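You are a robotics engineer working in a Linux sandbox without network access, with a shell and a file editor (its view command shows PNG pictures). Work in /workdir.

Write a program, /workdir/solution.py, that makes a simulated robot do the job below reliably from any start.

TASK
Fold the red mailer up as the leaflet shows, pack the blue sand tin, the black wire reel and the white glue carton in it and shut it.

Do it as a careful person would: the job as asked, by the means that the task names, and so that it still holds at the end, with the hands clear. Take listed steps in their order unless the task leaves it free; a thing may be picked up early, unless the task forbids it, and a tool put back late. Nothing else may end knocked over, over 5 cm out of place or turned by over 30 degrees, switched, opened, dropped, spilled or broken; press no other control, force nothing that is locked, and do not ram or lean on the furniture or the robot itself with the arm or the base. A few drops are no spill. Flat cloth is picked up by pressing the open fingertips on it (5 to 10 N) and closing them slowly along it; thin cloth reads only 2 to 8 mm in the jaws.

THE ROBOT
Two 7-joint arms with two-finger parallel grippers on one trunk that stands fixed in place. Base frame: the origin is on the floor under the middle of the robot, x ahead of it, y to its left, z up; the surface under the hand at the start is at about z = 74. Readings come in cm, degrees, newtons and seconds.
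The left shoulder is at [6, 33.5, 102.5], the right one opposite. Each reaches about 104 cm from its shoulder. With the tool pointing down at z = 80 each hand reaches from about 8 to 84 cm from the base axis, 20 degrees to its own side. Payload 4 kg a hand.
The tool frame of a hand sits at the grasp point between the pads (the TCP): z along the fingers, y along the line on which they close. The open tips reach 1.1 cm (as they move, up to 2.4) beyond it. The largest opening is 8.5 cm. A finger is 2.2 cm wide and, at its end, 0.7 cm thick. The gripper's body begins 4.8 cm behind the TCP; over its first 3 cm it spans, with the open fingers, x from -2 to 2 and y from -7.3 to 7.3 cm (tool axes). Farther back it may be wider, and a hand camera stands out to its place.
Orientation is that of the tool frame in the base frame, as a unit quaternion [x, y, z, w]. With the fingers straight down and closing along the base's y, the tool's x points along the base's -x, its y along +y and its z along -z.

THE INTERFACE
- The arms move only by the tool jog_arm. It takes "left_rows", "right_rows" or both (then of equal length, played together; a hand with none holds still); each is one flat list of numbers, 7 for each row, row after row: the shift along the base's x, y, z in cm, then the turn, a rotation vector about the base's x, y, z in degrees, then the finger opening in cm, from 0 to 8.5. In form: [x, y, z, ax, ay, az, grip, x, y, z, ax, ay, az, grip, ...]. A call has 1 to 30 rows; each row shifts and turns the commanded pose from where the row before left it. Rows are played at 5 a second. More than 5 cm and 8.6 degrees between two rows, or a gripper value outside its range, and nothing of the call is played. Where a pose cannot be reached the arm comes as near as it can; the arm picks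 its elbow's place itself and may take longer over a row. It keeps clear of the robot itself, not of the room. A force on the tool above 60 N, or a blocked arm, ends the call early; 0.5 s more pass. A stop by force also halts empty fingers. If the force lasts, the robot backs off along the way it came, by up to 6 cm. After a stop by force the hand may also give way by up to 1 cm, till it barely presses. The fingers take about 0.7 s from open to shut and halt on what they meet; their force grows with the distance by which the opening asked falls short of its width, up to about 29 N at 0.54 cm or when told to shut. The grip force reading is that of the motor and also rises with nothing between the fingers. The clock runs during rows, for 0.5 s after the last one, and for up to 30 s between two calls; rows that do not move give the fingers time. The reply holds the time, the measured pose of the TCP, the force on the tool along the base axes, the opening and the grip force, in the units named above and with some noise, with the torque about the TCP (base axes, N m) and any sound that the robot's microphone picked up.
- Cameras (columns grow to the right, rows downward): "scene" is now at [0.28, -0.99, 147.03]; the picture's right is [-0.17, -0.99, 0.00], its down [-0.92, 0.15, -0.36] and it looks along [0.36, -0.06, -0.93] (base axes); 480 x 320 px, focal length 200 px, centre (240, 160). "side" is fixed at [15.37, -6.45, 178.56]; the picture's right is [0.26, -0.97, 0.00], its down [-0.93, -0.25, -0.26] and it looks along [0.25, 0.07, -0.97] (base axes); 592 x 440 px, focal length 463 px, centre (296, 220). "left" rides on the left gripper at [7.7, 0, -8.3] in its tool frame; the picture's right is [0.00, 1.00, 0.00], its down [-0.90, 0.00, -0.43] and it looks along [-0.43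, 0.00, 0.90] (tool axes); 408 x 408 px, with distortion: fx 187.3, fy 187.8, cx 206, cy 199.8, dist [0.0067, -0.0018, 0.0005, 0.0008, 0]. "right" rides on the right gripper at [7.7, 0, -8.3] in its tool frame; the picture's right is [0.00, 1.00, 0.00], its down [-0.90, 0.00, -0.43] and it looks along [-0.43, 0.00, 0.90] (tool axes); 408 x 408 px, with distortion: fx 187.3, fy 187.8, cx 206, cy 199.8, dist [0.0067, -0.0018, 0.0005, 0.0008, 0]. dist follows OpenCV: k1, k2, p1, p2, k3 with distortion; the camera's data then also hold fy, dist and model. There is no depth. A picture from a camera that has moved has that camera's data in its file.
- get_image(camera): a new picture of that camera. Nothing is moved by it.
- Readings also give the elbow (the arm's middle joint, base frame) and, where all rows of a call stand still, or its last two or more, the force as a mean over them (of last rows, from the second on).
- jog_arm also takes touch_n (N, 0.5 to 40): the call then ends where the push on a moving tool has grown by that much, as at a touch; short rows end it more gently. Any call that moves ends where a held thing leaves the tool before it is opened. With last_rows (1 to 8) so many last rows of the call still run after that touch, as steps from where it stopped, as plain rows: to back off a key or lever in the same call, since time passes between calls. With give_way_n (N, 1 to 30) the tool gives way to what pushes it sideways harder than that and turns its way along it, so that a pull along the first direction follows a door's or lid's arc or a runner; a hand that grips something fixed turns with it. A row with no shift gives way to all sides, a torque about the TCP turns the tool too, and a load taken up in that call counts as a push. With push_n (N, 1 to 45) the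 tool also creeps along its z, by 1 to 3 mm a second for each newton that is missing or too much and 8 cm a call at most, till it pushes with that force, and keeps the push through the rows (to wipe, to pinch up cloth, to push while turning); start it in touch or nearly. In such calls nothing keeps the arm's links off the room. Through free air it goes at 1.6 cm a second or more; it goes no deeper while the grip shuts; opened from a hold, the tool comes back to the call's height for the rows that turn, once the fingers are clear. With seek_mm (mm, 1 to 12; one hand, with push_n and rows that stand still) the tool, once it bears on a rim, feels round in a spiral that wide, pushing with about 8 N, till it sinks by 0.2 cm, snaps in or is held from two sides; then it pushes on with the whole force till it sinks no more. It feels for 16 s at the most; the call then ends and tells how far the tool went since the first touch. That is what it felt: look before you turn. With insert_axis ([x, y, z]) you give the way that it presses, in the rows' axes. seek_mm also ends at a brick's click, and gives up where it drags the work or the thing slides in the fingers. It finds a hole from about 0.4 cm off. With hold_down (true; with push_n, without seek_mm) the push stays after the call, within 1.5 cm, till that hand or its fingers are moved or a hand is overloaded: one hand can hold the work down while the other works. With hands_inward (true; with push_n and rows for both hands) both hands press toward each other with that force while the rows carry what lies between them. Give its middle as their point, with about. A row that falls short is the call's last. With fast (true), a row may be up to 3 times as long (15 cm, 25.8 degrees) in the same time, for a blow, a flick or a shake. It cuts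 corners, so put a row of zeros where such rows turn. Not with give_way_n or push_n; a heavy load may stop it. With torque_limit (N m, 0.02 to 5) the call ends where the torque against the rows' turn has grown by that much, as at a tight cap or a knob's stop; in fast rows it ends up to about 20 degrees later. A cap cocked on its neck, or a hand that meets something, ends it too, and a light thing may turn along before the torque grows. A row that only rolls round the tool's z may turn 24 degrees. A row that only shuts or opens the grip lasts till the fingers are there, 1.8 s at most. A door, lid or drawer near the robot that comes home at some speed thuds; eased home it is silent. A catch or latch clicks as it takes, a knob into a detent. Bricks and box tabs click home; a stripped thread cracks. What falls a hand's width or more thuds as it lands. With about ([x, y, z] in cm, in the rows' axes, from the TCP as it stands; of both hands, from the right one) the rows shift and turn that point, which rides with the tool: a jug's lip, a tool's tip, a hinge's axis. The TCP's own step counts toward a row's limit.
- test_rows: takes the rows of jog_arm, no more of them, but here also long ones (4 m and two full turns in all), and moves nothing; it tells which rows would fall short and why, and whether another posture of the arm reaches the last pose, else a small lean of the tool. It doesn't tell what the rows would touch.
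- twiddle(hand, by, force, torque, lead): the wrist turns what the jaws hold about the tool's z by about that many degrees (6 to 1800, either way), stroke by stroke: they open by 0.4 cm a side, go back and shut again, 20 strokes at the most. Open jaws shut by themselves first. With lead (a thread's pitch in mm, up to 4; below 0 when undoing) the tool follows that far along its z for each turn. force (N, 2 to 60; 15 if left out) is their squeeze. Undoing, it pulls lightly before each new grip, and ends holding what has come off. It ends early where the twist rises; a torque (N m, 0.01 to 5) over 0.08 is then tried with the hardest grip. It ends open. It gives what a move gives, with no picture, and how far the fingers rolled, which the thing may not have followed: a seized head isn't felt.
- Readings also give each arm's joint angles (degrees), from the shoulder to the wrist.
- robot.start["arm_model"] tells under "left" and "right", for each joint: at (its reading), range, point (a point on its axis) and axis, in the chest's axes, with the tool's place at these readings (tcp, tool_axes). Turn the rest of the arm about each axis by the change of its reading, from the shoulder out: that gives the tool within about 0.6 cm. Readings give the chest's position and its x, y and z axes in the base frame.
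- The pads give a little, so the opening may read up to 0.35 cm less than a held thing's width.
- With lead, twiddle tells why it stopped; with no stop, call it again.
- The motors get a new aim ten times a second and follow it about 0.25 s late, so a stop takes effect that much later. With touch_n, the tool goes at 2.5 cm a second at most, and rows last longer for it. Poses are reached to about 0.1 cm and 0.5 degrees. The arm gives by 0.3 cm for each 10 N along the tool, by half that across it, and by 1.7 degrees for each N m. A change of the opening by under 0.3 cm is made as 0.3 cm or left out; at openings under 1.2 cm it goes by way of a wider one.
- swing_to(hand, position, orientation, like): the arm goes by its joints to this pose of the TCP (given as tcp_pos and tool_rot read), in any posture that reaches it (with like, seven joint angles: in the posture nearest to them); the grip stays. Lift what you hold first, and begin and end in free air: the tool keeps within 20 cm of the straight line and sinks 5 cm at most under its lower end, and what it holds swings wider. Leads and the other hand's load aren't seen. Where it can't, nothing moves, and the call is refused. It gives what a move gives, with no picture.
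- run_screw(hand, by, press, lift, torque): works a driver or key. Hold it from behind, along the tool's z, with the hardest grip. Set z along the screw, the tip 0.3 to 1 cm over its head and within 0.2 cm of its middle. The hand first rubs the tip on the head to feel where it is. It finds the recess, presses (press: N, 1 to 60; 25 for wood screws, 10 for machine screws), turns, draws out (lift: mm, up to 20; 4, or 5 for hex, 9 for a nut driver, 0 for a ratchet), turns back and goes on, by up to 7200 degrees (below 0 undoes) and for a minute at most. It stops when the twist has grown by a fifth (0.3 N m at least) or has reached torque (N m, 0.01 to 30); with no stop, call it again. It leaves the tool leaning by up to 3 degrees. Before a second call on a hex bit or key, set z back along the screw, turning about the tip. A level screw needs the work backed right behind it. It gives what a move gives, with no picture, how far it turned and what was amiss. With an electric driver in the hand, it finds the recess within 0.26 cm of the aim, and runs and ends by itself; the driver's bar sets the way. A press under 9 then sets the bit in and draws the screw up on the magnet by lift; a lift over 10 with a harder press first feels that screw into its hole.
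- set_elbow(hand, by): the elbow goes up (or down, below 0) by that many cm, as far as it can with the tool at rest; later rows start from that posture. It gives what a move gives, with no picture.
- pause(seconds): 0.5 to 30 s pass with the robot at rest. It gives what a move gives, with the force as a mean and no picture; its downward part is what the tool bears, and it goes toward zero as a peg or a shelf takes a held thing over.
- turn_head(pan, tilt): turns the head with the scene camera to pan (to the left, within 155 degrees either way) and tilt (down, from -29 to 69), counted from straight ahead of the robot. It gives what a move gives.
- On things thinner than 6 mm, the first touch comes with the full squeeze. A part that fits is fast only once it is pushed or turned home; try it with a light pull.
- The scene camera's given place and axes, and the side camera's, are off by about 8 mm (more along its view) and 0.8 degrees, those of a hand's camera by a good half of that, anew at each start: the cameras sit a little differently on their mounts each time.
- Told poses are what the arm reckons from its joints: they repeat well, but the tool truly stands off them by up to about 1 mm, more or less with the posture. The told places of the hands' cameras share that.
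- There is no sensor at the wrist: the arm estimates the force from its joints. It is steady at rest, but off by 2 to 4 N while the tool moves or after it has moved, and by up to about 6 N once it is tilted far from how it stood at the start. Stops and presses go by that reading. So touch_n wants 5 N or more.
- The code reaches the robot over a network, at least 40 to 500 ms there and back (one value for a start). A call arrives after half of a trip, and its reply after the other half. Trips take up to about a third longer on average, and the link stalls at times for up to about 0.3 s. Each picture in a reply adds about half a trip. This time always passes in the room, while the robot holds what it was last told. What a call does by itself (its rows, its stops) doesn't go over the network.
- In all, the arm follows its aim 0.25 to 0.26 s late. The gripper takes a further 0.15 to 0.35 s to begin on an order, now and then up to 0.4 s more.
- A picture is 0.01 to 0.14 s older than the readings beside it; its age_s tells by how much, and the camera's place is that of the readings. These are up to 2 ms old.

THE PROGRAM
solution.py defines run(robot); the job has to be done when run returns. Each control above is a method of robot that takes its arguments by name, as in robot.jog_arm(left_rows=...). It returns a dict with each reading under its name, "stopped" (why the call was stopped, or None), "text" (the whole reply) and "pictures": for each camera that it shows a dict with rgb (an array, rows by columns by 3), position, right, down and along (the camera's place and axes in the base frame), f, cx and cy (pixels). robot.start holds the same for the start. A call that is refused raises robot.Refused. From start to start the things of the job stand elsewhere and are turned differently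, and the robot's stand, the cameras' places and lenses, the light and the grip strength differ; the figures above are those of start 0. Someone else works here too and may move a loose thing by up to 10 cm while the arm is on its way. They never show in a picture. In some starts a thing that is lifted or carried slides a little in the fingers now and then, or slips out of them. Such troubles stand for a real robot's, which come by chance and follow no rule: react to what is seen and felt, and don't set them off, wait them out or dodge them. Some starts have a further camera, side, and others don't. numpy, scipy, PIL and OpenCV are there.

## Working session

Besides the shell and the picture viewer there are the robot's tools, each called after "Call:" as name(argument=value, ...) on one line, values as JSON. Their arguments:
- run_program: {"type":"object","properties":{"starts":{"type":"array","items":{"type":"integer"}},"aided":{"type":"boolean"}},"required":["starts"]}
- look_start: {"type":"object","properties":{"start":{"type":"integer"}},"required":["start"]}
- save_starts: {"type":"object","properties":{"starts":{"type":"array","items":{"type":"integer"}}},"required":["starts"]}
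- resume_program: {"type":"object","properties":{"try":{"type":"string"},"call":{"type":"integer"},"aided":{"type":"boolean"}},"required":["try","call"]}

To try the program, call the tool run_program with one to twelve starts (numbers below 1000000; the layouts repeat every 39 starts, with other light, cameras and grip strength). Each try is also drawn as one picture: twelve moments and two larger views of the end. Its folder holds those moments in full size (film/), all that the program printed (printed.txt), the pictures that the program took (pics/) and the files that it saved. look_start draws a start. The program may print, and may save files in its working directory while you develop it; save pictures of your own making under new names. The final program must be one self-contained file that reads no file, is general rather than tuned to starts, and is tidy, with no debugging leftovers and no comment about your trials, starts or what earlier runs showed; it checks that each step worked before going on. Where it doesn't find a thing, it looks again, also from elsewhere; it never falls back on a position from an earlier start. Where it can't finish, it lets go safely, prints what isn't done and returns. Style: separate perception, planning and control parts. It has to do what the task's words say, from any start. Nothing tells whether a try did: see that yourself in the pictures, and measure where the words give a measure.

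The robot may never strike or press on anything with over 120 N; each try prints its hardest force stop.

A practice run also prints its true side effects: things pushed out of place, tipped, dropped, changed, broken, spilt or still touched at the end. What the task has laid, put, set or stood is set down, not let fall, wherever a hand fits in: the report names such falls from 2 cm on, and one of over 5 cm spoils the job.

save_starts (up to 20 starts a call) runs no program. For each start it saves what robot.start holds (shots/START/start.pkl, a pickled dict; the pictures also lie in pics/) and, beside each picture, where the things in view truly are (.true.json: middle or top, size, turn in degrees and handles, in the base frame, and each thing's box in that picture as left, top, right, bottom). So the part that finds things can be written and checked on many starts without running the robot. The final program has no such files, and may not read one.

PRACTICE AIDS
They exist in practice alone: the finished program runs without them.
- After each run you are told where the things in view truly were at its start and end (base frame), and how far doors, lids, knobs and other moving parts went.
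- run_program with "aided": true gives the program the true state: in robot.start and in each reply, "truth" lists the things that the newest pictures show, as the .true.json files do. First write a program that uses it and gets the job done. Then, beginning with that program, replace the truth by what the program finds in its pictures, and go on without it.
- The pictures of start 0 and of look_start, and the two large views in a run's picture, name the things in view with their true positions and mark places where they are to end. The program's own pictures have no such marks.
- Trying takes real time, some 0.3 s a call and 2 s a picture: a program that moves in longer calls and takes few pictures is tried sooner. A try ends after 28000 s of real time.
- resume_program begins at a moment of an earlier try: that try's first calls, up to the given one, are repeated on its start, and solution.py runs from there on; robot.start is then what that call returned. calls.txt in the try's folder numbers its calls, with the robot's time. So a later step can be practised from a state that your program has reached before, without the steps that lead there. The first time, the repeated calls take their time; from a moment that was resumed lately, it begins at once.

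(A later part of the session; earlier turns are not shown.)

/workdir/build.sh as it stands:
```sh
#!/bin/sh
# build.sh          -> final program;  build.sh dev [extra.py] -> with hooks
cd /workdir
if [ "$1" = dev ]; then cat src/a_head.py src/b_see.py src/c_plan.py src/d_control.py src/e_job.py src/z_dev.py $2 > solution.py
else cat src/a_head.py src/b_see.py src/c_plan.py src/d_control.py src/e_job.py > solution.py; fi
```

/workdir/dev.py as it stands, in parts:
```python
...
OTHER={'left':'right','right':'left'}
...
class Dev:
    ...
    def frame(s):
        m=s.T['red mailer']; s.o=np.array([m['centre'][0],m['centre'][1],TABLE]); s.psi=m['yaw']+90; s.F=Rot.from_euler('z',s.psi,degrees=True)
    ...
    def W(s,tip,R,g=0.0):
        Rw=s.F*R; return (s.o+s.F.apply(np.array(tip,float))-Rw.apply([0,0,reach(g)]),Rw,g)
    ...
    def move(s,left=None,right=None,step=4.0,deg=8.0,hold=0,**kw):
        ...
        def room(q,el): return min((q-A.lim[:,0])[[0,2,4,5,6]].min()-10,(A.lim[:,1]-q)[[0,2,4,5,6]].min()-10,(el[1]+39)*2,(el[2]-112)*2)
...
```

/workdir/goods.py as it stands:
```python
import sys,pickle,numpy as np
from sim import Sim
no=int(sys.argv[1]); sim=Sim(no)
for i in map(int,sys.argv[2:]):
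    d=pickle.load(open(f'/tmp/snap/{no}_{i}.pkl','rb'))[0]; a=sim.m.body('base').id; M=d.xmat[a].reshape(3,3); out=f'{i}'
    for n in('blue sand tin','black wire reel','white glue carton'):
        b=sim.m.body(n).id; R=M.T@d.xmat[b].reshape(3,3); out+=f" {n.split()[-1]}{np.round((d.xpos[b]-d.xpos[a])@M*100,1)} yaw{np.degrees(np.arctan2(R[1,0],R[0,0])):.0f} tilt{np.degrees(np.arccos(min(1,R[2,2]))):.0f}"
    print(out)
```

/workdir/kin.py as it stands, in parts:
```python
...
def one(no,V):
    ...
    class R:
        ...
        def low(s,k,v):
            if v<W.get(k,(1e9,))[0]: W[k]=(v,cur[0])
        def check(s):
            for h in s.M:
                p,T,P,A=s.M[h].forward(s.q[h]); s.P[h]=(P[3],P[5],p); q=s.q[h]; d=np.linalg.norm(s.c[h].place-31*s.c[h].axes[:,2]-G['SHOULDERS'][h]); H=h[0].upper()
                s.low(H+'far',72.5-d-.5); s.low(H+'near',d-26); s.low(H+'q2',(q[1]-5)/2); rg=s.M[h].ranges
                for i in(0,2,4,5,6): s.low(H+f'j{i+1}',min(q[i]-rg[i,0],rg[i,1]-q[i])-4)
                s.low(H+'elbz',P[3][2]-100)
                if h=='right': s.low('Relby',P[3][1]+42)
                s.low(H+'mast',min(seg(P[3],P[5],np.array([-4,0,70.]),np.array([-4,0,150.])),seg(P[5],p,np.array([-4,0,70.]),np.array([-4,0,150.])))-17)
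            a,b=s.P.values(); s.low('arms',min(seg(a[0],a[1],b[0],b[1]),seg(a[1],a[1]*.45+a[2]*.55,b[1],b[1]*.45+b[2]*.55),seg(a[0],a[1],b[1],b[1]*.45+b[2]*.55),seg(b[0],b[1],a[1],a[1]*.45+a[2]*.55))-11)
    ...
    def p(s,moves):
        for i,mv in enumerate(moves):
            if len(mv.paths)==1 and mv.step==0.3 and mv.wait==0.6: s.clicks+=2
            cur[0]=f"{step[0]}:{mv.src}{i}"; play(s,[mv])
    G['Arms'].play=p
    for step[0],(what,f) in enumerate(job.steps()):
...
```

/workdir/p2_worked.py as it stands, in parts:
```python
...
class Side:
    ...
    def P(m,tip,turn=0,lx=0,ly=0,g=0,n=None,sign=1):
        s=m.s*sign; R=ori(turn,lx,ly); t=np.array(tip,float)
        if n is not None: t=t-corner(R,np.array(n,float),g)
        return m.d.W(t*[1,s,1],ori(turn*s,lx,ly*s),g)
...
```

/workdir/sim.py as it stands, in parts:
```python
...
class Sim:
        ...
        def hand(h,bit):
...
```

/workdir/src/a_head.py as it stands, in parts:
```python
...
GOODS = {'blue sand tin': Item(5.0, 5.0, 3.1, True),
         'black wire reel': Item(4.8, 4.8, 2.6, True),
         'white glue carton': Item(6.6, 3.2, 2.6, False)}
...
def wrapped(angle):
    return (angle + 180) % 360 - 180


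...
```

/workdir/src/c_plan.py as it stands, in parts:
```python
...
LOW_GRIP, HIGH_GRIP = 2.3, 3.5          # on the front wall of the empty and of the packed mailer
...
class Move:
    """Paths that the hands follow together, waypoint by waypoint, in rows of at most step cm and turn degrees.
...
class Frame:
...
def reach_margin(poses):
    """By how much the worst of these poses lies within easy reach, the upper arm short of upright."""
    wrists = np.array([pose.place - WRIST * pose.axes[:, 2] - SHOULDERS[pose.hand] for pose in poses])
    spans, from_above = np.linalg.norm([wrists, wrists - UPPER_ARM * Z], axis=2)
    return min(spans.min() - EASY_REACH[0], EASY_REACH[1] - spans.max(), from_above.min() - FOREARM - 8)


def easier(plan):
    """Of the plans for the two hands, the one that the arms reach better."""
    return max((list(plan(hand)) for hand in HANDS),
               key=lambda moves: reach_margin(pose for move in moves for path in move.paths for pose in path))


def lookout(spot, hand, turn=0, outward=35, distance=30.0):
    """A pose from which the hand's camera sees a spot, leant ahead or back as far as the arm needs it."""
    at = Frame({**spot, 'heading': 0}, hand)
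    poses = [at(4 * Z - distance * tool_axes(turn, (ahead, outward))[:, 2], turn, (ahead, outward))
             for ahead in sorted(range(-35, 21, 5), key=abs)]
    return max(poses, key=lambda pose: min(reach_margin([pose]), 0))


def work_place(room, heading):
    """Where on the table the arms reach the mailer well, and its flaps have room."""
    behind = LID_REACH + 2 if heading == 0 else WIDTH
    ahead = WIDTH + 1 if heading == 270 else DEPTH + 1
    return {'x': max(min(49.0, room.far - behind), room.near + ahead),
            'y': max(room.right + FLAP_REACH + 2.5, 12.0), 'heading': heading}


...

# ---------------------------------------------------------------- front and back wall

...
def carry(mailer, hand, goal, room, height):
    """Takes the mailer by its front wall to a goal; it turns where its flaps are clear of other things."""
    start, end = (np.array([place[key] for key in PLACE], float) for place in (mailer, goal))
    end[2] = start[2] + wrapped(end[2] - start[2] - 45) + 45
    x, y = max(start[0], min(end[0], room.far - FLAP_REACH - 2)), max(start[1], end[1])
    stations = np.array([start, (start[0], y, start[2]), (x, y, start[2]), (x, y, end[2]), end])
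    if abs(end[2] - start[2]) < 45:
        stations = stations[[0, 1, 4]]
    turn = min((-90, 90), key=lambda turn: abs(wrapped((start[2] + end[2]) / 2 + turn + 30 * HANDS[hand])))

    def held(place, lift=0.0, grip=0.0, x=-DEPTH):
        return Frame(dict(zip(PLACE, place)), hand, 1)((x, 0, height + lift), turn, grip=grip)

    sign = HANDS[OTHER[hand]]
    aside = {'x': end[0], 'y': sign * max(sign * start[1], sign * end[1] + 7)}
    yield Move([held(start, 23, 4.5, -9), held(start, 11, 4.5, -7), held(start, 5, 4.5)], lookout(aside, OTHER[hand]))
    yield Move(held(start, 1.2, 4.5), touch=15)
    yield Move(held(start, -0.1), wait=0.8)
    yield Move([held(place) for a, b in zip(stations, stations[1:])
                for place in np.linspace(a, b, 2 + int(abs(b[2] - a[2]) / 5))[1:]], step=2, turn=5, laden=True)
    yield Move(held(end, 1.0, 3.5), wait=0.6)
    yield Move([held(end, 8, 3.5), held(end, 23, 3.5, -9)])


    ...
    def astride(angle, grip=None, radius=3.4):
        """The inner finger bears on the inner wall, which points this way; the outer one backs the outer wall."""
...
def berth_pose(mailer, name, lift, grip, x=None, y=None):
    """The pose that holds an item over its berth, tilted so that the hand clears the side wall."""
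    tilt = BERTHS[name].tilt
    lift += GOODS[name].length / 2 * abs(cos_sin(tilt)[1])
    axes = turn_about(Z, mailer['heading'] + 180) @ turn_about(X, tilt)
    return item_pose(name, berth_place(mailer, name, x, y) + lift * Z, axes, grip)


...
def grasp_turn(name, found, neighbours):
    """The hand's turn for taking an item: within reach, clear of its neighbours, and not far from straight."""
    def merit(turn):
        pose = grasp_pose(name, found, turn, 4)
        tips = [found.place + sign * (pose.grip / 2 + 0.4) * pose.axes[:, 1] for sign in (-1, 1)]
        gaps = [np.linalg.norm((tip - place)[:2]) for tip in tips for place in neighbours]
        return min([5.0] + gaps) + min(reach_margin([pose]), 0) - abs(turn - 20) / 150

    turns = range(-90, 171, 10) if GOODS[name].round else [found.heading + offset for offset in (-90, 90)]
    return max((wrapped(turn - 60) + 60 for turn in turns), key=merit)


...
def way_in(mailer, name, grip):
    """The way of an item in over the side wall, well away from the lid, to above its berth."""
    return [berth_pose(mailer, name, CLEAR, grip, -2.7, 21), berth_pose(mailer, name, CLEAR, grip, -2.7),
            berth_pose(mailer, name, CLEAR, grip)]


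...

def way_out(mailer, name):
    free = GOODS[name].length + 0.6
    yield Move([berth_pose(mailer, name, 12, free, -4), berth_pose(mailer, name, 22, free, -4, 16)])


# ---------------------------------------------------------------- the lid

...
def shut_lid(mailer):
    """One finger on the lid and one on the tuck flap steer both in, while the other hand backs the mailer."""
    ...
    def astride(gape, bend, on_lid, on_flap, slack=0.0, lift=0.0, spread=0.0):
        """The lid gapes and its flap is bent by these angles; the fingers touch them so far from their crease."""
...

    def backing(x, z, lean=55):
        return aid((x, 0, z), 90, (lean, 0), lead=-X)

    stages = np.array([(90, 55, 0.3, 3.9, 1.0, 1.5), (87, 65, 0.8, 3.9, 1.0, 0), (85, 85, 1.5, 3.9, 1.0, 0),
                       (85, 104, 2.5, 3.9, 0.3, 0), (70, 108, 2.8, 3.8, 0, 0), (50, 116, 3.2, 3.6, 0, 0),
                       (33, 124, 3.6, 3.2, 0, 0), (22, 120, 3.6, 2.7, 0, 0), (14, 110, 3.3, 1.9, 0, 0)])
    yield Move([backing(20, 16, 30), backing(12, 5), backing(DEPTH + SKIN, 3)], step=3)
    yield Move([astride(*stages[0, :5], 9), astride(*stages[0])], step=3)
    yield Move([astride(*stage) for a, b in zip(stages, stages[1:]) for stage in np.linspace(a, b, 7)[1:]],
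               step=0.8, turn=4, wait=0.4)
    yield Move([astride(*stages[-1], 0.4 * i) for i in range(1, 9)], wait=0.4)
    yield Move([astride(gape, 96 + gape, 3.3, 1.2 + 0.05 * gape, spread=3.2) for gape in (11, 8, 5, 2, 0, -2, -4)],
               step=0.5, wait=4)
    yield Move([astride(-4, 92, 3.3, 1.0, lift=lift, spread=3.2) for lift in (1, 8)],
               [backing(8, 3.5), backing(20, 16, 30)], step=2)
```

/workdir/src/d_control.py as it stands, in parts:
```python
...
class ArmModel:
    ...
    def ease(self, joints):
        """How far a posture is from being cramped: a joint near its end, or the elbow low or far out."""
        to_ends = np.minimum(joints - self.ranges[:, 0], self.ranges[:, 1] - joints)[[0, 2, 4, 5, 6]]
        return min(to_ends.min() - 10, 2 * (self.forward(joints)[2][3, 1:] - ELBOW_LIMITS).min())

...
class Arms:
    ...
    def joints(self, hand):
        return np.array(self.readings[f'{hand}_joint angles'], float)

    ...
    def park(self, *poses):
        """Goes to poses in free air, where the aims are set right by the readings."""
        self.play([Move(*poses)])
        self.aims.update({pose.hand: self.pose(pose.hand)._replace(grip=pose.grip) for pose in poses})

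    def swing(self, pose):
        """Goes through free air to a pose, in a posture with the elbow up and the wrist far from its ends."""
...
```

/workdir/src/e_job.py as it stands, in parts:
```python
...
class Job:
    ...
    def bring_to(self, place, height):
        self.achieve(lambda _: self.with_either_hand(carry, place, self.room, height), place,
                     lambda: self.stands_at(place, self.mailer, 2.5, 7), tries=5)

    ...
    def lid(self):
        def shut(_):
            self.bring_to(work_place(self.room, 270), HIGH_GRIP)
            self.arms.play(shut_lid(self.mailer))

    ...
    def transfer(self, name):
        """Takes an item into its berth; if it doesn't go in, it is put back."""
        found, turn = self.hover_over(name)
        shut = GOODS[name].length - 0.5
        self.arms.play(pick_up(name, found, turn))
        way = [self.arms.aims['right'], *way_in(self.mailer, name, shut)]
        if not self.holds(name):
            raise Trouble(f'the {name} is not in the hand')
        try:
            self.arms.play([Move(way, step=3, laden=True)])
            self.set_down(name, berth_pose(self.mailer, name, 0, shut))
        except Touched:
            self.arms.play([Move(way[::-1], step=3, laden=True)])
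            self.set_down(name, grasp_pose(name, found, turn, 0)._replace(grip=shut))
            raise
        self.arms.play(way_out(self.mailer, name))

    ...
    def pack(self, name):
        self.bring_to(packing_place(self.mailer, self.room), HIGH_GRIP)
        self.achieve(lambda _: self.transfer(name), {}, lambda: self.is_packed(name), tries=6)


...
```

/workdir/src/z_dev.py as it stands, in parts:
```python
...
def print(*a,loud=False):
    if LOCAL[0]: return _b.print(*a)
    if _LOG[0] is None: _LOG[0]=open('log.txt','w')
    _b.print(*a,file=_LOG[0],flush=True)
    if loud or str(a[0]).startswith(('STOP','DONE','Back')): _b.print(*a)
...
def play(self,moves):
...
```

```bash
cd /workdir; export OMP_NUM_THREADS=1; python3 - <<'E'
s=open('src/c_plan.py').read()
s=s.replace("""    yield Move([held(start, 23, 4.5, -9), held(start, 11, 4.5, -7), held(start, 5, 4.5)], lookout(aside, OTHER[hand]))""",
"""    yield Move([held(start, 11, 4.5, -7), held(start, 5, 4.5)], lookout(aside, OTHER[hand]))""")
s=s.replace("""    yield Move([held(end, 8, 3.5), held(end, 23, 3.5, -9)])""","""    yield Move([held(end, 5, 3.5), held(end, 11, 3.5, -7)])""")
s=s.replace('''

def way_out(mailer, name):
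    free = GOODS[name].length + 0.6
    yield Move([berth_pose(mailer, name, 12, free, -4), berth_pose(mailer, name, 22, free, -4, 16)])
''','')
i=s.index('def work_place'); j=s.index('# ---------------------------------------------------------------- front and back wall')
s=s[:i]+'''def poses_of(moves):
    return [pose for move in moves for path in move.paths for pose in path]


def work_place(room, heading):
    """Where on the table the arms reach the mailer well, and its flaps have room."""
    behind = LID_REACH + 2 if heading == 0 else WIDTH
    ahead = WIDTH + 1 if heading == 270 else DEPTH + 1
    return {'x': max(min(49.0, room.far - behind), room.near + ahead),
            'y': max(room.right + FLAP_REACH + 2.5, 12.0), 'heading': heading}


def within_reach(place, y_limit, poses):
    """The place, moved toward y_limit as far as the arms need it to reach the poses that go with it."""
    places = [{**place, 'y': y} for y in np.linspace(place['y'], y_limit, 7)]
    return max(places, key=lambda place: min(reach_margin(poses(place)), 0))


def packing_place(room):
    return within_reach(work_place(room, 180), room.right + 16,
                        lambda place: [pose for name in GOODS for pose in way_in(place, name, 0)])


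def shutting_place(room):
    return within_reach(work_place(room, 270), 24, lambda place: poses_of(shut_lid(place)))


'''+s[j:]
s=s.replace('''    return max((list(plan(hand)) for hand in HANDS),
               key=lambda moves: reach_margin(pose for move in moves for path in move.paths for pose in path))''','''    return max((list(plan(hand)) for hand in HANDS), key=lambda moves: reach_margin(poses_of(moves)))''')
s=s.replace("astride(*stages[0, :5], 9)","astride(*stages[0, :5], 7)")
open('src/c_plan.py','w').write(s)
s=open('src/e_job.py').read()
s=s.replace("self.arms.play(way_out(self.mailer, name))","self.arms.play([Move(way_in(self.mailer, name, self.arms.aims['right'].grip)[::-1])])")
s=s.replace("packing_place(self.mailer, self.room)","packing_place(self.room)").replace("self.bring_to(work_place(self.room, 270), HIGH_GRIP)","self.bring_to(shutting_place(self.room), HIGH_GRIP)")
open('src/e_job.py','w').write(s)
s=open('kin.py').read()
s=s.replace("s.low(H+'elbz',P[3][2]-100)","s.low(H+'elbz',P[3][2]-100)\n                if abs(q[4])>120 and H+'flip' not in W: W[H+'flip']=(-1,cur[0])")
s=s.replace("""play(s,[mv])""","""play(s,[mv])
            if V>2 and str(step[0]) in os.environ.get('S','').split(','): print(cur[0],*[job.robot.q[p[0].hand].round().astype(int) for p in mv.paths],[p[0].hand[0] for p in mv.paths])""")
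open('kin.py','w').write(s)
E
S=1,2 python3 kin.py 4 v v v | head -60 | cut -c1-200
```

```text
  elbow right 0:park0 [ 20.  14.  -9.  91. -22.  64.  48.]
1:lift_fron0 [ 70  56  10  69 -10  56 -91] [-16  65 -40  85   4  64  22] ['r', 'l']
1:lift_fron1 [ 69  56  10  70 -11  55 -91] [-17  67 -39  86   5  62  23] ['r', 'l']
1:lift_fron2 [ 70  57  12  70  -9  55 -91] [-17  67 -39  87   5  61  23] ['r', 'l']
1:lift_fron3 [ 66  53  11  69 -10  59 -87] ['r']
1:lift_fron4 [ 71  37  12  81  -8  62 -91] [-19  56 -43  85   0  73  19] ['r', 'l']
1:park0 [-60  21 -48  99 -19  75  19] [ 17  12   4 104 -40  61   5] ['l', 'r']
1:fold_fron0 [ 72  48   9  88 -10  45 -91] [-17  65 -41  85   5  65  21] ['r', 'l']
1:fold_fron1 [ 71  49   9  88 -10  44 -91] [-17  68 -40  86   6  62  22] ['r', 'l']
1:fold_fron2 [ 58  48   8  89  -9  43 -79] ['r']
1:fold_fron3 [ 68  35  11  87  -7  58 -89] ['r']
1:fold_fron4 [-19  55 -45  83   0  75  18] ['l']
1:park0 [-61  21 -50  99 -19  75  18] [ 15  12   1 104 -40  61   5] ['l', 'r']
2:carry0 [56 47 -3 75  3 58 -2] [-60  29 -46  89 -13  81  19] ['r', 'l']
2:carry1 [56 50 -3 76  3 53 -3] ['r']
2:carry2 [56 51 -3 77  3 52 -3] ['r']
2:carry3 [ 47  50 -12  80  12  51  28] ['r']
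2:carry4 [ 47  49 -12  80  12  52  28] ['r']
2:carry5 [ 47  41 -13  76  10  64  28] ['r']
2:park0 [-55  25 -49  94 -17  75  14] [  7  16  -7  99 -37  62   3] ['l', 'r']
2:crease_ba0 [ -8  32 -51 112  32  51  30] [ 11  39  -8  90 -40  47   9] ['l', 'r']
2:crease_ba1 [  0  40 -41 117  43  38  21] ['l']
2:crease_ba2 [  1  41 -40 118  44  37  19] [ 13  48 -11  91 -43  37  15] ['l', 'r']
2:crease_ba3 [ 16  57 -13  88 -46  30  17] ['r']
2:crease_ba4 [ -6  50 -50  79  26  81  46] ['l']
2:crease_ba5 [  0  35  -8  93 -38  54  17] ['r']
2:crease_ba6 [  1  41 -40 118  44  37  19] ['l']
2:crease_ba7 [  0  40 -41 117  43  39  21] ['l']
2:crease_ba8 [-12  30 -53 113  30  52  34] ['l']
2:park0 [-55  25 -48  94 -17  75  14] [  5  16 -10  99 -36  61   3] ['l', 'r']
  elbow left 2:raise_bac0 [-26.  52.   2.  87. -52.  72. 145.]
2:raise_bac0 [-25  65  -1  79 -57  69 148] [  17   49  -19  116 -108   13  -12] ['l', 'r']
2:raise_bac1 [-26  42  -2 114 -61  64 149] ['l']
2:raise_bac2 [-27  59   1  81 -55  75 137] ['l']
2:raise_bac3 [-18  30  15  96 -37  80 108] [ 28  29  -3 113 -58  28 -72] ['l', 'r']
2:park0 [ -3  19  25  96 -38  87  37] [  3  16 -12  99 -35  61   2] ['l', 'r']
2:fold_back0 [-20  58  -1  88 -61  66 137] [  8  49 -15 119 -83  22 -26] ['l', 'r']
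2:fold_back1 [ 27  39  22 112 -48  39  31] ['l']
2:fold_back2 [ 25  41  19 114 -52  35  35] ['l']
2:fold_back3 [-22  44   5  89 -50  72 111] ['l']
2:fold_back4 [-15  27  16  97 -34  77  84] [ 15  29  -4 116 -57  38 -62] ['l', 'r']
2:park0 [ -5  18  22  96 -38  86  37] [  2  16 -14  99 -35  61   1] ['l', 'r']
  elbow right 6:right_bac0 [  5.  24.   2. 116. -60.  58.  23.]
  elbow left 10:fold_tuck0 [-30.  31.   3.  96. -38.  83. -12.]
  elbow left 10:fold_tuck3 [ -21.   66.    1.   95.  -63.  101. -116.]
  elbow right 12:fold_wing0 [ -3.  28.   2. 121. -64.  59.  -6.]
  elbow right 12:fold_wing0 [ -7.  44.   2. 125. -75.  66.  -0.]
  elbow left 13:shut_lid1 [ 40.  36.   3.  67.  17.  92. -40.]
 4 (42,12,-33) E30 el8 sw2 Rfar1.8@7:transfer0 Rq23.1@1:park0 Relby2.1@12:fold_wing0 Rmast-0.4@1:lift_fron3
```

```bash
cd /workdir; export OMP_NUM_THREADS=1; python3 - <<'E'
s=open('src/d_control.py').read()
s=s.replace('''        """How far a posture is from being cramped: a joint near its end, or the elbow low or far out."""''','''        """How far a posture is from being cramped: a joint near its end, the wrist straight, the elbow low or far out."""''')
s=s.replace("return min(to_ends.min() - 10, 2 *","return min(to_ends.min() - 10, abs(joints[5]) - 18, 2 *")
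s=s.replace('''        """Goes to poses in free air, where the aims are set right by the readings."""
        self.play([Move(*poses)])
        self.aims.update({pose.hand: self.pose(pose.hand)._replace(grip=pose.grip) for pose in poses})
''','''        """Goes to poses in free air, where the aims are set right by the readings, and a twisted arm is unwound."""
        self.play([Move(*poses)])
        for pose in poses:
            if np.abs(self.joints(pose.hand)[[0, 2, 4]]).max() > 120:
                self.swing(pose)
            self.aims[pose.hand] = self.pose(pose.hand)._replace(grip=pose.grip)
''')
open('src/d_control.py','w').write(s)
E
time python3 kin.py 2>&1 | cut -c1-300
```

```text
 1 (50,18,18) E38 el6 sw2
 0 (34,18,22) E20 el9 sw2 Rq2-0.4@9:hover_ove0 Rflip-1.0@2:raise_bac0
 3 (43,3,-8) E29 el6 sw2
 2 (63,14,4) E50 el7 sw2
 4 (42,12,-33) E30 el8 sw2 Rmast-0.4@1:lift_fron3
 5 (60,14,13) E49 el6 sw2
 6 (52,14,-9) E42 el6 sw2
 7 (50,17,-15) E39 el6 sw2
 8 (30,5,0) E20 el9 sw2 Rmast-7.0@1:lift_fron3 Rflip-1.0@2:raise_bac0
 9 (36,6,-11) E26 el13 sw2 Rj7-19.5@9:hover_ove0 Rmast-4.0@1:lift_fron3
11 (34,13,18) E20 el11 sw2 Rmast-6.4@1:lift_fron3 Rflip-1.0@2:raise_bac0
10 (39,12,20) E24 el14 sw2 Rmast-0.3@1:lift_fron3
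12 (45,14,17) E29 el6 sw2
13 (32,16,-2) E19 el11 sw2 Rfar-0.6@3:carry5 Rq2-0.9@9:hover_ove0 Rmast-2.0@1:lift_fron3 Rflip-1.0@2:raise_bac0
15 (53,12,20) E40 el5 sw2
14 (44,16,4) E28 el5 sw2
16 (40,1,23) E24 el10 sw2 Rflip-1.0@2:raise_bac0
17 (52,8,-30) E38 el5 sw2
18 (43,19,-5) E29 el9 sw2
19 (39,13,-35) E24 el9 sw2 Rmast-1.1@1:lift_fron3 Rflip-1.0@2:raise_bac0
21 (45,12,19) E29 el12 sw2
20 (40,8,-5) E26 el7 sw2 Rmast-1.7@1:lift_fron3
23 (45,16,11) E29 el5 sw2
22 (33,15,6) E20 el13 sw2 Rmast-1.8@1:lift_fron3 Rflip-1.0@2:raise_bac0
24 (53,14,-24) E40 el5 sw2
25 (45,18,20) E30 el7 sw2
26 (35,17,5) E19 el13 sw2 Rj7-35.4@9:hover_ove0 Rflip-1.0@2:raise_bac0
27 (44,11,-34) E28 el6 sw2
28 (62,15,-14) E50 el10 sw2 Rfar-0.7@7:hover_ove0
29 (34,10,-16) E19 el11 sw2 Rfar-0.9@3:carry5 Rmast-4.8@1:lift_fron3 Rflip-1.0@2:raise_bac0
30 (40,4,5) E28 el10 sw2
31 (33,9,-4) E20 el8 sw2 Rmast-8.6@1:lift_fron3 arms-1.3@13:shut_lid1 Rflip-1.0@2:raise_bac0
32 (49,17,-8) E40 el7 sw2
33 (36,19,-22) E24 el8 sw2
34 (63,10,-26) E51 el8 sw2
35 (32,10,-33) E19 el13 sw2 Rq2-1.4@9:hover_ove0 Rmast-6.4@1:lift_fron3 Rflip-1.0@2:raise_bac0
36 (35,-1,20) E25 el12 sw2
37 (34,11,29) E20 el13 sw2 Lq2-4.0@1:park0 Rflip-1.0@2:raise_bac0
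38 (55,11,6) E40 el5 sw2
real	4m16.949s
user	8m18.860s
sys	0m0.461s
```

```bash
cd /workdir; python3 - <<'E'
s=open('src/c_plan.py').read()
s=s.replace('''    turns = range(-90, 171, 10) if GOODS[name].round else [found.heading + offset for offset in (-90, 90)]
    return max((wrapped(turn - 60) + 60 for turn in turns), key=merit)''','''    turns = range(-90, 151, 10) if GOODS[name].round else found.heading + np.array([-90, 90, 270])
    return max((turn for turn in turns if -95 <= turn <= 150), key=merit)''')
open('src/c_plan.py','w').write(s)
E
./build.sh dev; python3 -c "import solution"; export OMP_NUM_THREADS=1; (for n in 22 8; do python3 loc.py $n 0 13 > /tmp/lo/$n.txt 2>&1; done) > /dev/null 2>&1 &
```

```text
(no output)
```

Call:
run_program(starts=[38,31,34,22], aided=true)

```text
start 38: the program ran to its end; ended at 676 s after 299 calls; force stops 0; side effects: none; picture: runs/024_start38/film.png
truly, at the start (base frame, cm): red mailer middle [54.8, 10.7, 74.1], turned -84.0 degrees; blue sand tin middle [48.9, -29.7, 76.5], turned -40.0 degrees; red mailer inside top [55.2, 10.7, 74.3], turned -84.0 degrees; black wire reel middle [53.8, -23.9, 76.3], turned -40.0 degrees; white glue carton middle [58.4, -18.5, 76.3], turned -40.0 degrees; refill goods board middle [53.5, -24.2, 74.5], turned -40.0 degrees; red mailer left outer wall middle [53.5, 22.8, 74.1], turned to -0.0 degrees (shut 90.0, open 0.0); red mailer left front ear middle [45.3, 21.2, 74.1], turned to -0.0 degrees (shut 90.0, open 0.0); red mailer left wall top middle [53.2, 26.0, 74.1], turned to 0.0 degrees (shut 90.0, open 0.0); red mailer left inner wall middle [52.9, 29.2, 74.1], turned to 0.0 degrees (shut 90.0, open 0.0); red mailer front wall middle [46.4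, 9.7, 74.1], turned to 0.0 degrees (shut 90.0, open 0.0); red mailer left back ear middle [62.0, 23.0, 74.1], turned to 0.0 degrees (shut 90.0, open 0.0); red mailer back wall middle [63.4, 11.6, 74.1], turned to -0.0 degrees (shut 90.0, open 0.0); red mailer left lid wing middle [70.7, 22.7, 74.1], turned to 0.0 degrees (shut 90.0, open 0.0); red mailer right front ear middle [47.7, -1.7, 74.1], turned to -0.0 degrees (shut 90.0, open 0.0); red mailer right outer wall middle [56.1, -1.5, 74.1], turned to -0.0 degrees (shut 90.0, open 0.0)
truly, at the end (base frame, cm): red mailer middle [49.1, 11.9, 74.1], turned 180.0 degrees; blue sand tin middle [45.2, 9.9, 75.8], turned 27.0 degrees; red mailer inside top [49.1, 11.5, 74.3], turned 180.0 degrees; black wire reel middle [51.9, 9.9, 75.6], turned 28.0 degrees; white glue carton middle [49.2, 14.3, 75.6], turned 1.0 degrees; red mailer front wall middle [49.1, 17.6, 77.0], turned to 89.2 degrees (shut 90.0, open 0.0); red mailer back wall middle [49.1, 6.4, 77.1], turned to 91.2 degrees (shut 90.0, open 0.0); red mailer tuck flap middle [49.1, 17.3, 76.9], turned to 88.4 degrees (shut 90.0, open 0.0); red mailer lid middle [49.1, 11.9, 79.7], turned to 91.2 degrees (shut 90.0, open 0.0); red mailer left wall top middle [58.2, 11.9, 80.0], turned to 86.1 degrees (shut 90.0, open 0.0); red mailer right wall top middle [40.1, 12.0, 80.0], turned to 90.2 degrees (shut 90.0, open 0.0); red mailer left front ear middle [58.2, 15.1, 77.0], turned to 89.5 degrees (shut 90.0, open 0.0); red mailer right front ear middle [40.1, 15.2, 77.0], turned to 89.5 degrees (shut 90.0, open 0.0); red mailer left back ear middle [58.1, 8.8, 76.9], turned to 89.5 degrees (shut 90.0, open 0.0); red mailer right back ear middle [40.1, 8.9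, 76.9], turned to 89.5 degrees (shut 90.0, open 0.0); red mailer left lid wing middle [57.3, 11.9, 77.6], turned to 89.8 degrees (shut 90.0, open 0.0)
truly, parts that move: red mailer left outer wall turns from 90 (shut) to 0 (open) degrees: -0 at the start, -0 to 90.5 on the way, 89.5 at the end; red mailer left front ear turns from 90 (shut) to 0 (open) degrees: -0 at the start, -78.9 to 145.4 on the way, 89.5 at the end; red mailer left wall top turns from 90 (shut) to 0 (open) degrees: 0 at the start, -8.3 to 99 on the way, 86.1 at the end; red mailer left inner wall turns from 90 (shut) to 0 (open) degrees: 0 at the start, -9.9 to 109.3 on the way, 93.2 at the end; red mailer front wall turns from 90 (shut) to 0 (open) degrees: 0 at the start, 0 to 161.4 on the way, 89.2 at the end; red mailer left back ear turns from 90 (shut) to 0 (open) degrees: 0 at the start, -77.8 to 150.1 on the way, 89.5 at the end; red mailer back wall turns from 90 (shut) to 0 (open) degrees: -0 at the start, -0 to 162.2 on the way, 91.2 at the end; red mailer left lid wing turns from 90 (shut) to 0 (open) degrees: 0 at the start, 0 to 154.9 on the way, 89.8 at the end
DONE t=676

start 31: the program ran to its end; ended at 739 s after 319 calls; force stops 0; side effects: none; picture: runs/024_start31/film.png
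truly, at the start (base frame, cm): red mailer middle [33.2, 9.3, 74.1], turned -94.0 degrees; blue sand tin middle [41.6, -21.3, 76.5], turned 78.0 degrees; red mailer inside top [33.6, 9.3, 74.3], turned -94.0 degrees; black wire reel middle [34.2, -19.8, 76.3], turned 78.0 degrees; white glue carton middle [27.2, -18.4, 76.3], turned 78.0 degrees; red mailer left lid wing middle [50.8, 18.5, 74.1], turned to 0.0 degrees (shut 90.0, open 0.0); red mailer lid middle [50.1, 8.2, 74.1], turned to -0.0 degrees (shut 90.0, open 0.0); red mailer tuck flap middle [58.1, 7.7, 74.1], turned to -0.0 degrees (shut 90.0, open 0.0); mailer leaflet middle [76.2, 13.5, 87.3], turned -91.0 degrees; red mailer back wall middle [41.7, 8.8, 74.1], turned to -0.0 degrees (shut 90.0, open 0.0); red mailer left back ear middle [42.3, 20.2, 74.1], turned to 0.0 degrees (shut 90.0, open 0.0); red mailer right lid wing middle [49.5, -2.1, 74.1], turned to 0.0 degrees (shut 90.0, open 0.0); red mailer right back ear middle [40.8, -2.7, 74.1], turned to 0.0 degrees (shut 90.0, open 0.0); red mailer left outer wall middle [34.0, 21.5, 74.1], turned to -0.0 degrees (shut 90.0, open 0.0); refill goods board middle [34.6, -19.9, 74.5], turned 78.0 degrees; red mailer left wall top middle [34.2, 24.8, 74.1], turned to 0.0 degrees (shut 90.0, open 0.0)
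truly, at the end (base frame, cm): red mailer middle [49.0, 12.0, 74.1], turned -180.0 degrees; blue sand tin middle [44.8, 10.1, 75.8], turned 151.0 degrees; red mailer inside top [49.0, 11.6, 74.3], turned -180.0 degrees; black wire reel middle [51.5, 9.5, 75.6], turned 149.0 degrees; white glue carton middle [48.9, 14.3, 75.6], turned 180.0 degrees; red mailer back wall middle [49.0, 6.4, 77.1], turned to 91.2 degrees (shut 90.0, open 0.0); red mailer front wall middle [49.0, 17.6, 77.0], turned to 89.2 degrees (shut 90.0, open 0.0); red mailer tuck flap middle [49.0, 17.3, 76.9], turned to 88.4 degrees (shut 90.0, open 0.0); red mailer lid middle [49.0, 11.9, 79.7], turned to 91.2 degrees (shut 90.0, open 0.0); red mailer right wall top middle [40.0, 11.9, 80.0], turned to 88.4 degrees (shut 90.0, open 0.0); red mailer left wall top middle [58.0, 12.0, 79.9], turned to 91.0 degrees (shut 90.0, open 0.0); red mailer left front ear middle [58.0, 15.2, 77.0], turned to 89.5 degrees (shut 90.0, open 0.0); red mailer right front ear middle [40.0, 15.1, 77.0], turned to 89.5 degrees (shut 90.0, open 0.0); red mailer right back ear middle [40.0, 8.8, 76.9], turned to 89.5 degrees (shut 90.0, open 0.0); red mailer left back ear middle [58.0, 8.9, 76.9], turned to 89.5 degrees (shut 90.0, open 0.0); red mailer right lid wing middle [40.8, 11.9, 77.6], turned to 89.8 degrees (shut 90.0, open 0.0)
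truly, parts that move: red mailer left lid wing turns from 90 (shut) to 0 (open) degrees: 0 at the start, 0 to 156.6 on the way, 90.9 at the end; red mailer lid turns from 90 (shut) to 0 (open) degrees: -0 at the start, -16.5 to 91.2 on the way, 91.2 at the end; red mailer tuck flap turns from 90 (shut) to 0 (open) degrees: -0 at the start, -0 to 115.4 on the way, 88.4 at the end; red mailer back wall turns from 90 (shut) to 0 (open) degrees: -0 at the start, -0 to 163.1 on the way, 91.2 at the end; red mailer left back ear turns from 90 (shut) to 0 (open) degrees: 0 at the start, -78.8 to 151.4 on the way, 89.5 at the end; red mailer right lid wing turns from 90 (shut) to 0 (open) degrees: 0 at the start, -5 to 154.9 on the way, 89.8 at the end; red mailer right back ear turns from 90 (shut) to 0 (open) degrees: 0 at the start, -78.8 to 149 on the way, 89.5 at the end; red mailer left outer wall turns from 90 (shut) to 0 (open) degrees: -0 at the start, -0 to 90.5 on the way, 89.5 at the end
Backing off: a hand met something
DONE t=739

start 34: the program ran to its end; ended at 274 s after 116 calls; force stops 0; side effects: none; picture: runs/024_start34/film.png
truly, at the start (base frame, cm): red mailer middle [63.1, 10.1, 74.1], turned -116.0 degrees; blue sand tin middle [67.9, -32.2, 76.5], turned 8.0 degrees; red mailer inside top [63.4, 9.9, 74.3], turned -116.0 degrees; black wire reel middle [66.9, -24.7, 76.3], turned 8.0 degrees; white glue carton middle [65.9, -17.6, 76.3], turned 8.0 degrees; red mailer front wall middle [55.4, 13.9, 74.1], turned to 0.0 degrees (shut 90.0, open 0.0); red mailer right front ear middle [50.4, 3.5, 74.1], turned to -0.0 degrees (shut 90.0, open 0.0); refill goods board middle [66.9, -25.1, 74.5], turned 8.0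 degrees; red mailer right inner wall middle [54.8, -6.6, 74.1], turned to 0.0 degrees (shut 90.0, open 0.0); red mailer right outer wall middle [57.6, -0.9, 74.1], turned to -0.0 degrees (shut 90.0, open 0.0); red mailer left front ear middle [60.6, 24.1, 74.1], turned to -0.0 degrees (shut 90.0, open 0.0); red mailer right wall top middle [56.2, -3.8, 74.1], turned to 0.0 degrees (shut 90.0, open 0.0); red mailer left outer wall middle [68.5, 21.1, 74.1], turned to -0.0 degrees (shut 90.0, open 0.0); red mailer right back ear middle [65.5, -3.9, 74.1], turned to 0.0 degrees (shut 90.0, open 0.0); red mailer back wall middle [70.7, 6.3, 74.1], turned to -0.0 degrees (shut 90.0, open 0.0); red mailer left wall top middle [69.9, 24.0, 74.1], turned to 0.0 degrees (shut 90.0, open 0.0)
truly, at the end (base frame, cm): red mailer middle [55.5, 12.0, 74.1], turned -90.0 degrees; blue sand tin middle [67.9, -32.2, 76.5], turned 8.0 degrees; red mailer inside top [55.9, 12.0, 74.3], turned -90.0 degrees; black wire reel middle [66.9, -24.7, 76.3], turned 8.0 degrees; white glue carton middle [65.9, -17.6, 76.3], turned 8.0 degrees; red mailer right lid wing middle [61.0, 1.7, 85.5], turned to -1.2 degrees (shut 90.0, open 0.0); red mailer left lid wing middle [61.0, 22.3, 85.5], turned to 0.6 degrees (shut 90.0, open 0.0); red mailer tuck flap middle [60.8, 12.0, 93.5], turned to 0.6 degrees (shut 90.0, open 0.0); red mailer lid middle [61.0, 12.0, 85.4], turned to 0.0 degrees (shut 90.0, open 0.0); red mailer left back ear middle [62.8, 22.8, 76.9], turned to -41.9 degrees (shut 90.0, open 0.0); red mailer right back ear middle [62.8, 1.1, 76.9], turned to -41.9 degrees (shut 90.0, open 0.0); red mailer right inner wall middle [55.5, -6.7, 74.2], turned to -0.0 degrees (shut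 90.0, open 0.0); red mailer left inner wall middle [55.5, 30.7, 74.2], turned to -0.1 degrees (shut 90.0, open 0.0); red mailer left wall top middle [55.5, 27.5, 74.2], turned to 0.1 degrees (shut 90.0, open 0.0); red mailer right wall top middle [55.5, -3.5, 74.2], turned to 1.0 degrees (shut 90.0, open 0.0); red mailer right front ear middle [47.2, 1.2, 76.0], turned to -42.4 degrees (shut 90.0, open 0.0)
truly, parts that move: red mailer front wall turns from 90 (shut) to 0 (open) degrees: 0 at the start, 0 to 161.3 on the way, 66.2 at the end; red mailer right front ear turns from 90 (shut) to 0 (open) degrees: -0 at the start, -78.9 to -0 on the way, -42.4 at the end; red mailer right inner wall turns from 90 (shut) to 0 (open) degrees: 0 at the start, 0 to 0 on the way, -0 at the end; red mailer right outer wall turns from 90 (shut) to 0 (open) degrees: -0 at the start, -0.2 to 1.5 on the way, 0.2 at the end; red mailer left front ear turns from 90 (shut) to 0 (open) degrees: -0 at the start, -78.9 to 0.4 on the way, -43.5 at the end; red mailer right wall top turns from 90 (shut) to 0 (open) degrees: 0 at the start, -0.1 to 2 on the way, 1 at the end; red mailer left outer wall turns from 90 (shut) to 0 (open) degrees: -0 at the start, -0 to 0.9 on the way, 0.2 at the end; red mailer right back ear turns from 90 (shut) to 0 (open) degrees: 0 at the start, -77.4 to 0.8 on the way, -41.9 at the end
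Backing off: a hand met something
Backing off: a hand met something
Backing off: a hand met something
Backing off: a hand met something
Backing off: a hand met something
STOPPED it did not work in 5 tries

start 22: the program ran to its end; ended at 262 s after 103 calls; force stops 1, the hardest at 68 N; side effects: none; picture: runs/024_start22/film.png
truly, at the start (base frame, cm): red mailer middle [32.6, 15.4, 74.1], turned -84.0 degrees; blue sand tin middle [30.7, -17.6, 76.5], turned -67.0 degrees; red mailer inside top [33.0, 15.5, 74.3], turned -84.0 degrees; black wire reel middle [37.7, -14.6, 76.3], turned -67.0 degrees; white glue carton middle [44.2, -11.9, 76.3], turned -67.0 degrees; red mailer lid middle [49.4, 17.1, 74.1], turned to -0.0 degrees (shut 90.0, open 0.0); refill goods board middle [37.3, -14.8, 74.5], turned -67.0 degrees; red mailer left lid wing middle [48.5, 27.4, 74.1], turned to 0.0 degrees (shut 90.0, open 0.0); red mailer tuck flap middle [57.4, 17.9, 74.1], turned to -0.0 degrees (shut 90.0, open 0.0); red mailer back wall middle [41.1, 16.3, 74.1], turned to -0.0 degrees (shut 90.0, open 0.0); red mailer left back ear middle [39.8, 27.7, 74.1], turned to 0.0 degrees (shut 90.0, open 0.0); red mailer right lid wing middle [50.6, 6.9, 74.1], turned to 0.0 degrees (shut 90.0, open 0.0); red mailer right back ear middle [42.1, 4.9, 74.1], turned to 0.0 degrees (shut 90.0, open 0.0); mailer leaflet middle [75.1, 10.3, 87.3], turned -90.0 degrees; red mailer right inner wall middle [34.4, -3.1, 74.1], turned to 0.0 degrees (shut 90.0, open 0.0); red mailer left outer wall middle [31.4, 27.6, 74.1], turned to -0.0 degrees (shut 90.0, open 0.0)
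truly, at the end (base frame, cm): red mailer middle [27.4, 18.6, 74.2], turned -60.0 degrees; blue sand tin middle [30.7, -17.6, 76.5], turned -67.0 degrees; red mailer inside top [27.8, 18.8, 74.3], turned -60.0 degrees; black wire reel middle [37.7, -14.6, 76.3], turned -67.0 degrees; white glue carton middle [44.2, -11.9, 76.3], turned -67.0 degrees; red mailer tuck flap middle [36.1, 23.6, 93.0], turned to 0.4 degrees (shut 90.0, open 0.0); red mailer left lid wing middle [29.4, 31.7, 85.2], turned to 1.5 degrees (shut 90.0, open 0.0); red mailer right lid wing middle [39.8, 13.8, 85.2], turned to -1.2 degrees (shut 90.0, open 0.0); red mailer lid middle [34.6, 22.7, 85.1], turned to 1.1 degrees (shut 90.0, open 0.0); red mailer right front ear middle [26.1, 5.4, 76.7], turned to -43.8 degrees (shut 90.0, open 0.0); red mailer right back ear middle [38.9, 12.0, 76.8], turned to -7.6 degrees (shut 90.0, open 0.0); red mailer right inner wall middle [36.7, 2.4, 74.2], turned to -0.0 degrees (shut 90.0, open 0.0); red mailer right wall top middle [35.1, 5.2, 74.2], turned to 0.5 degrees (shut 90.0, open 0.0); red mailer left back ear middle [27.5, 31.9, 76.8], turned to -7.6 degrees (shut 90.0, open 0.0); red mailer right outer wall middle [33.5, 8.0, 74.1], turned to -0.0 degrees (shut 90.0, open 0.0); red mailer back wall middle [33.0, 21.8, 77.0], turned to 76.2 degrees (shut 90.0, open 0.0)
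truly, parts that move: red mailer lid turns from 90 (shut) to 0 (open) degrees: -0 at the start, -0 to 6.6 on the way, 1.1 at the end; red mailer left lid wing turns from 90 (shut) to 0 (open) degrees: 0 at the start, 0 to 12.9 on the way, 1.5 at the end; red mailer tuck flap turns from 90 (shut) to 0 (open) degrees: -0 at the start, -0 to 0.5 on the way, 0.4 at the end; red mailer back wall turns from 90 (shut) to 0 (open) degrees: -0 at the start, -0 to 144 on the way, 76.2 at the end; red mailer left back ear turns from 90 (shut) to 0 (open) degrees: 0 at the start, -19.8 to 0.5 on the way, -7.6 at the end; red mailer right lid wing turns from 90 (shut) to 0 (open) degrees: 0 at the start, -2.7 to 0.1 on the way, -1.2 at the end; red mailer right back ear turns from 90 (shut) to 0 (open) degrees: 0 at the start, -19.8 to 0.1 on the way, -7.6 at the end; red mailer right inner wall turns from 90 (shut) to 0 (open) degrees: 0 at the start, 0 to 0 on the way, -0 at the end
Backing off: stopped in row 6 (left hand): the force on the tool passed its limit at 68 N (the readings are from after the stop); the commanded pose is now the measured one
Backing off: a hand fell short
Backing off: a hand fell short
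STOPPED it did not work in 3 tries
```

```bash
cd /workdir; ls runs/024_start38 | head -5; grep -v '^    [0-9]' runs/024_start38/log.txt | cut -c1-210
```

```text
001_cal.pkl
002_track.pkl
003_track.pkl
004_track.pkl
005_track.pkl
[0] find the mailer t=0
 cal q=0.97 [-0.    0.26 -0.74  0.21 -0.27  0.04] [-0.34 -0.08  0.6   0.05 -0.03 -0.23] [ 0.01 -0.03  0.07]
 room 39.0 86.0 -14.0 78.0
[1] fold the front wall up t=25
 see2 t=41 (54.7,10.8,6) q=0.98 err(-0.07,0.06,-0.2) fw=23/23
 see2 t=64 (54.6,10.8,6) q=0.98 err(-0.06,-0.02,0.0) fw=97/95 lfe=-43/-44 rfe=-43/-44
[2] fold the back wall up t=64
 see2 t=81 (48.8,12.0,-0) q=0.95 err(-0.08,-0.03,-0.3) fw=93/88
   elbow right t=101 [ 37 -34 131] [ -1  48 -17  87 -32  44  12]
 see2 t=110 (48.7,12.0,-1) q=0.93 err(-0.05,0.07,0.4) fw=88/84 bw=29/29
   elbow left t=118 [ 35  53 126] [-34  57 -16  77 -39  67 132]
   elbow right t=121 [ 33 -23 134] [ 21  42 -10 110 -70  21 -54]
   elbow right t=124 [ 35 -23 131] [ 20  47 -11 109 -78  20 -43]
   elbow right t=127 [ 34 -20 131] [ 26  47  -2 109 -82  26 -42]
 see2 t=141 (48.7,11.8,-0) q=0.94 err(-0.08,0.03,-0.5) bw=49/47
   t=169 STOP stopped in row 3 (right hand): the held thing left the tool; the comma
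 see2 t=173 (48.7,11.8,-0) q=0.91 err(0.02,0.01,-0.4) bw=98/98 lbe=-42/-42 rbe=-42/-42
[3] fold the ears in with the right hand t=173
 see2 t=196 (49.0,12.0,180) q=0.91 err(0.04,-0.07,-0.0) 
 see1 t=204 (48.9,12.0,181) q=0.82 err(-0.19,-0.12,0.6) 
 see2 t=247 (49.1,12.1,180) q=0.89 err(-0.00,0.03,0.2) bw=90/87 lfe=86/85 lbe=87/87
[4] fold the ears in with the left hand t=247
 see1 t=256 (49.2,12.2,179) q=0.79 err(-0.11,0.10,-0.7) 
 see2 t=300 (49.3,12.0,180) q=0.89 err(0.10,0.04,-0.1) rfe=86/84 rbe=86/88
[5] roll a side wall with the left hand t=300
 see1 t=310 (49.3,12.1,179) q=0.87 err(-0.05,0.08,-0.6) 
   t=352 heard: click, click
 see2 t=360 (49.3,11.6,179) q=0.74 err(0.02,-0.05,-0.6) row=88/90 rwt=90/91 riw=90/89
[6] roll a side wall with the right hand t=360
 see1 t=368 (49.3,11.7,179) q=0.85 err(-0.07,0.01,0.4) 
   t=412 heard: click, click
 see2 t=420 (49.4,11.9,179) q=0.71 err(-0.00,-0.08,0.3) llw=4/11 low=90/90 lwt=90/86 liw=90/93
[7] pack the blue sand tin t=420
  tin c0.15 [45.1 13.8 75. ] s=0.00 err[-3.76 43.54  0.05]
  tin c0.2 [ 48.6 -29.7  74. ] s=0.87 err[-0.3   0.   -0.95]
  reel c0.2 [ 39.  -19.9  75. ] s=0.62 err[-14.8   4.    0. ]
  carton c0.2 [ 58.6 -18.7  75. ] s=0.79 err[ 0.2 -0.2  0. ] -2
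  tin c0.1 [ 48.5 -29.8  74. ] s=0.86 err[-0.4  -0.1  -0.95]
 see2 t=450 (49.4,11.9,179) q=0.73 err(-0.03,-0.13,0.3) 
  tin c0.15 [47.7 15.6 75. ] s=0.57 err[ 0.17 -0.2   0.75]
[8] pack the black wire reel t=450
  reel c0.15 [45.   7.2 75. ] s=0.00 err[-8.77 31.1   0.  ]
  tin c0.2 [ 59.4 -18.9  74. ] s=0.16 err[ 11.9  -34.7   -0.25]
  reel c0.2 [ 54.2 -24.1  75. ] s=0.61 err[ 0.4 -0.2  0. ]
  carton c0.2 [ 58.6 -18.7  75. ] s=0.79 err[ 0.2 -0.2  0. ] 2
  reel c0.1 [ 53.4 -24.1  74. ] s=0.77 err[-0.4 -0.2 -1. ]
 see2 t=479 (49.2,11.9,180) q=0.65 err(-0.25,-0.12,0.6) 
  reel c0.15 [47.4  9.3 74. ] s=0.43 err[-0.02  0.09 -0.3 ]
[9] pack the white glue carton t=479
  carton c0.15 [49.9  9.9 75. ] s=0.00 err[-8.55 28.46  0.  ] -50
  tin c0.2 [ 59.4 -19.3  75. ] s=0.16 err[ 11.9  -35.2    0.75]
  reel c0.2 [ 39.  -19.9  75. ] s=0.62 err[ -8.4 -29.1   0.7]
  carton c0.2 [ 58.6 -18.7  75. ] s=0.79 err[ 0.2 -0.1  0. ] 2
  carton c0.1 [ 58.5 -18.5  75. ] s=0.84 err[0.1 0.1 0. ] -2
 see2 t=510 (49.4,11.9,179) q=0.70 err(0.03,-0.14,0.3) 
  carton c0.15 [51.9 10.6 75. ] s=0.65 err[ 0.23 -1.32  0.7 ] -1
[10] fold the tuck flap t=510
 see1 t=520 (49.4,11.8,179) q=0.83 err(0.01,-0.19,-0.8) 
   elbow left t=525 [ 31  47 134] [-27  42   9  98 -49  94 -14]
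 see2 t=550 (49.3,11.7,180) q=0.76 err(0.03,-0.15,-0.4) tf=54/56
[11] fold a wing with the left hand t=550
 see1 t=560 (49.4,11.6,180) q=0.82 err(0.01,-0.08,-0.3) 
 see2 t=587 (49.3,11.2,180) q=0.78 err(-0.05,-0.06,0.1) rlw=93/91
[12] fold a wing with the right hand t=587
 see1 t=596 (49.2,11.4,181) q=0.77 err(-0.16,0.14,0.8) 
 see2 t=625 (49.4,11.6,180) q=0.83 err(-0.06,-0.02,0.2) llw=94/90
[13] shut the lid t=625
 see2 t=643 (49.3,12.0,270) q=0.70 err(0.10,-0.06,0.0) 
   elbow left t=650 [ 27  19 136] [ 34  36  -8  67  22  93 -43]
   t=663 STOP stopped in row 20 (left hand): the held thing left the tool; the comma
 see2 t=676 (49.3,11.8,270) q=0.85 err(0.17,-0.09,-0.1) lid=89/91 tf=86/88
DONE t=676
```

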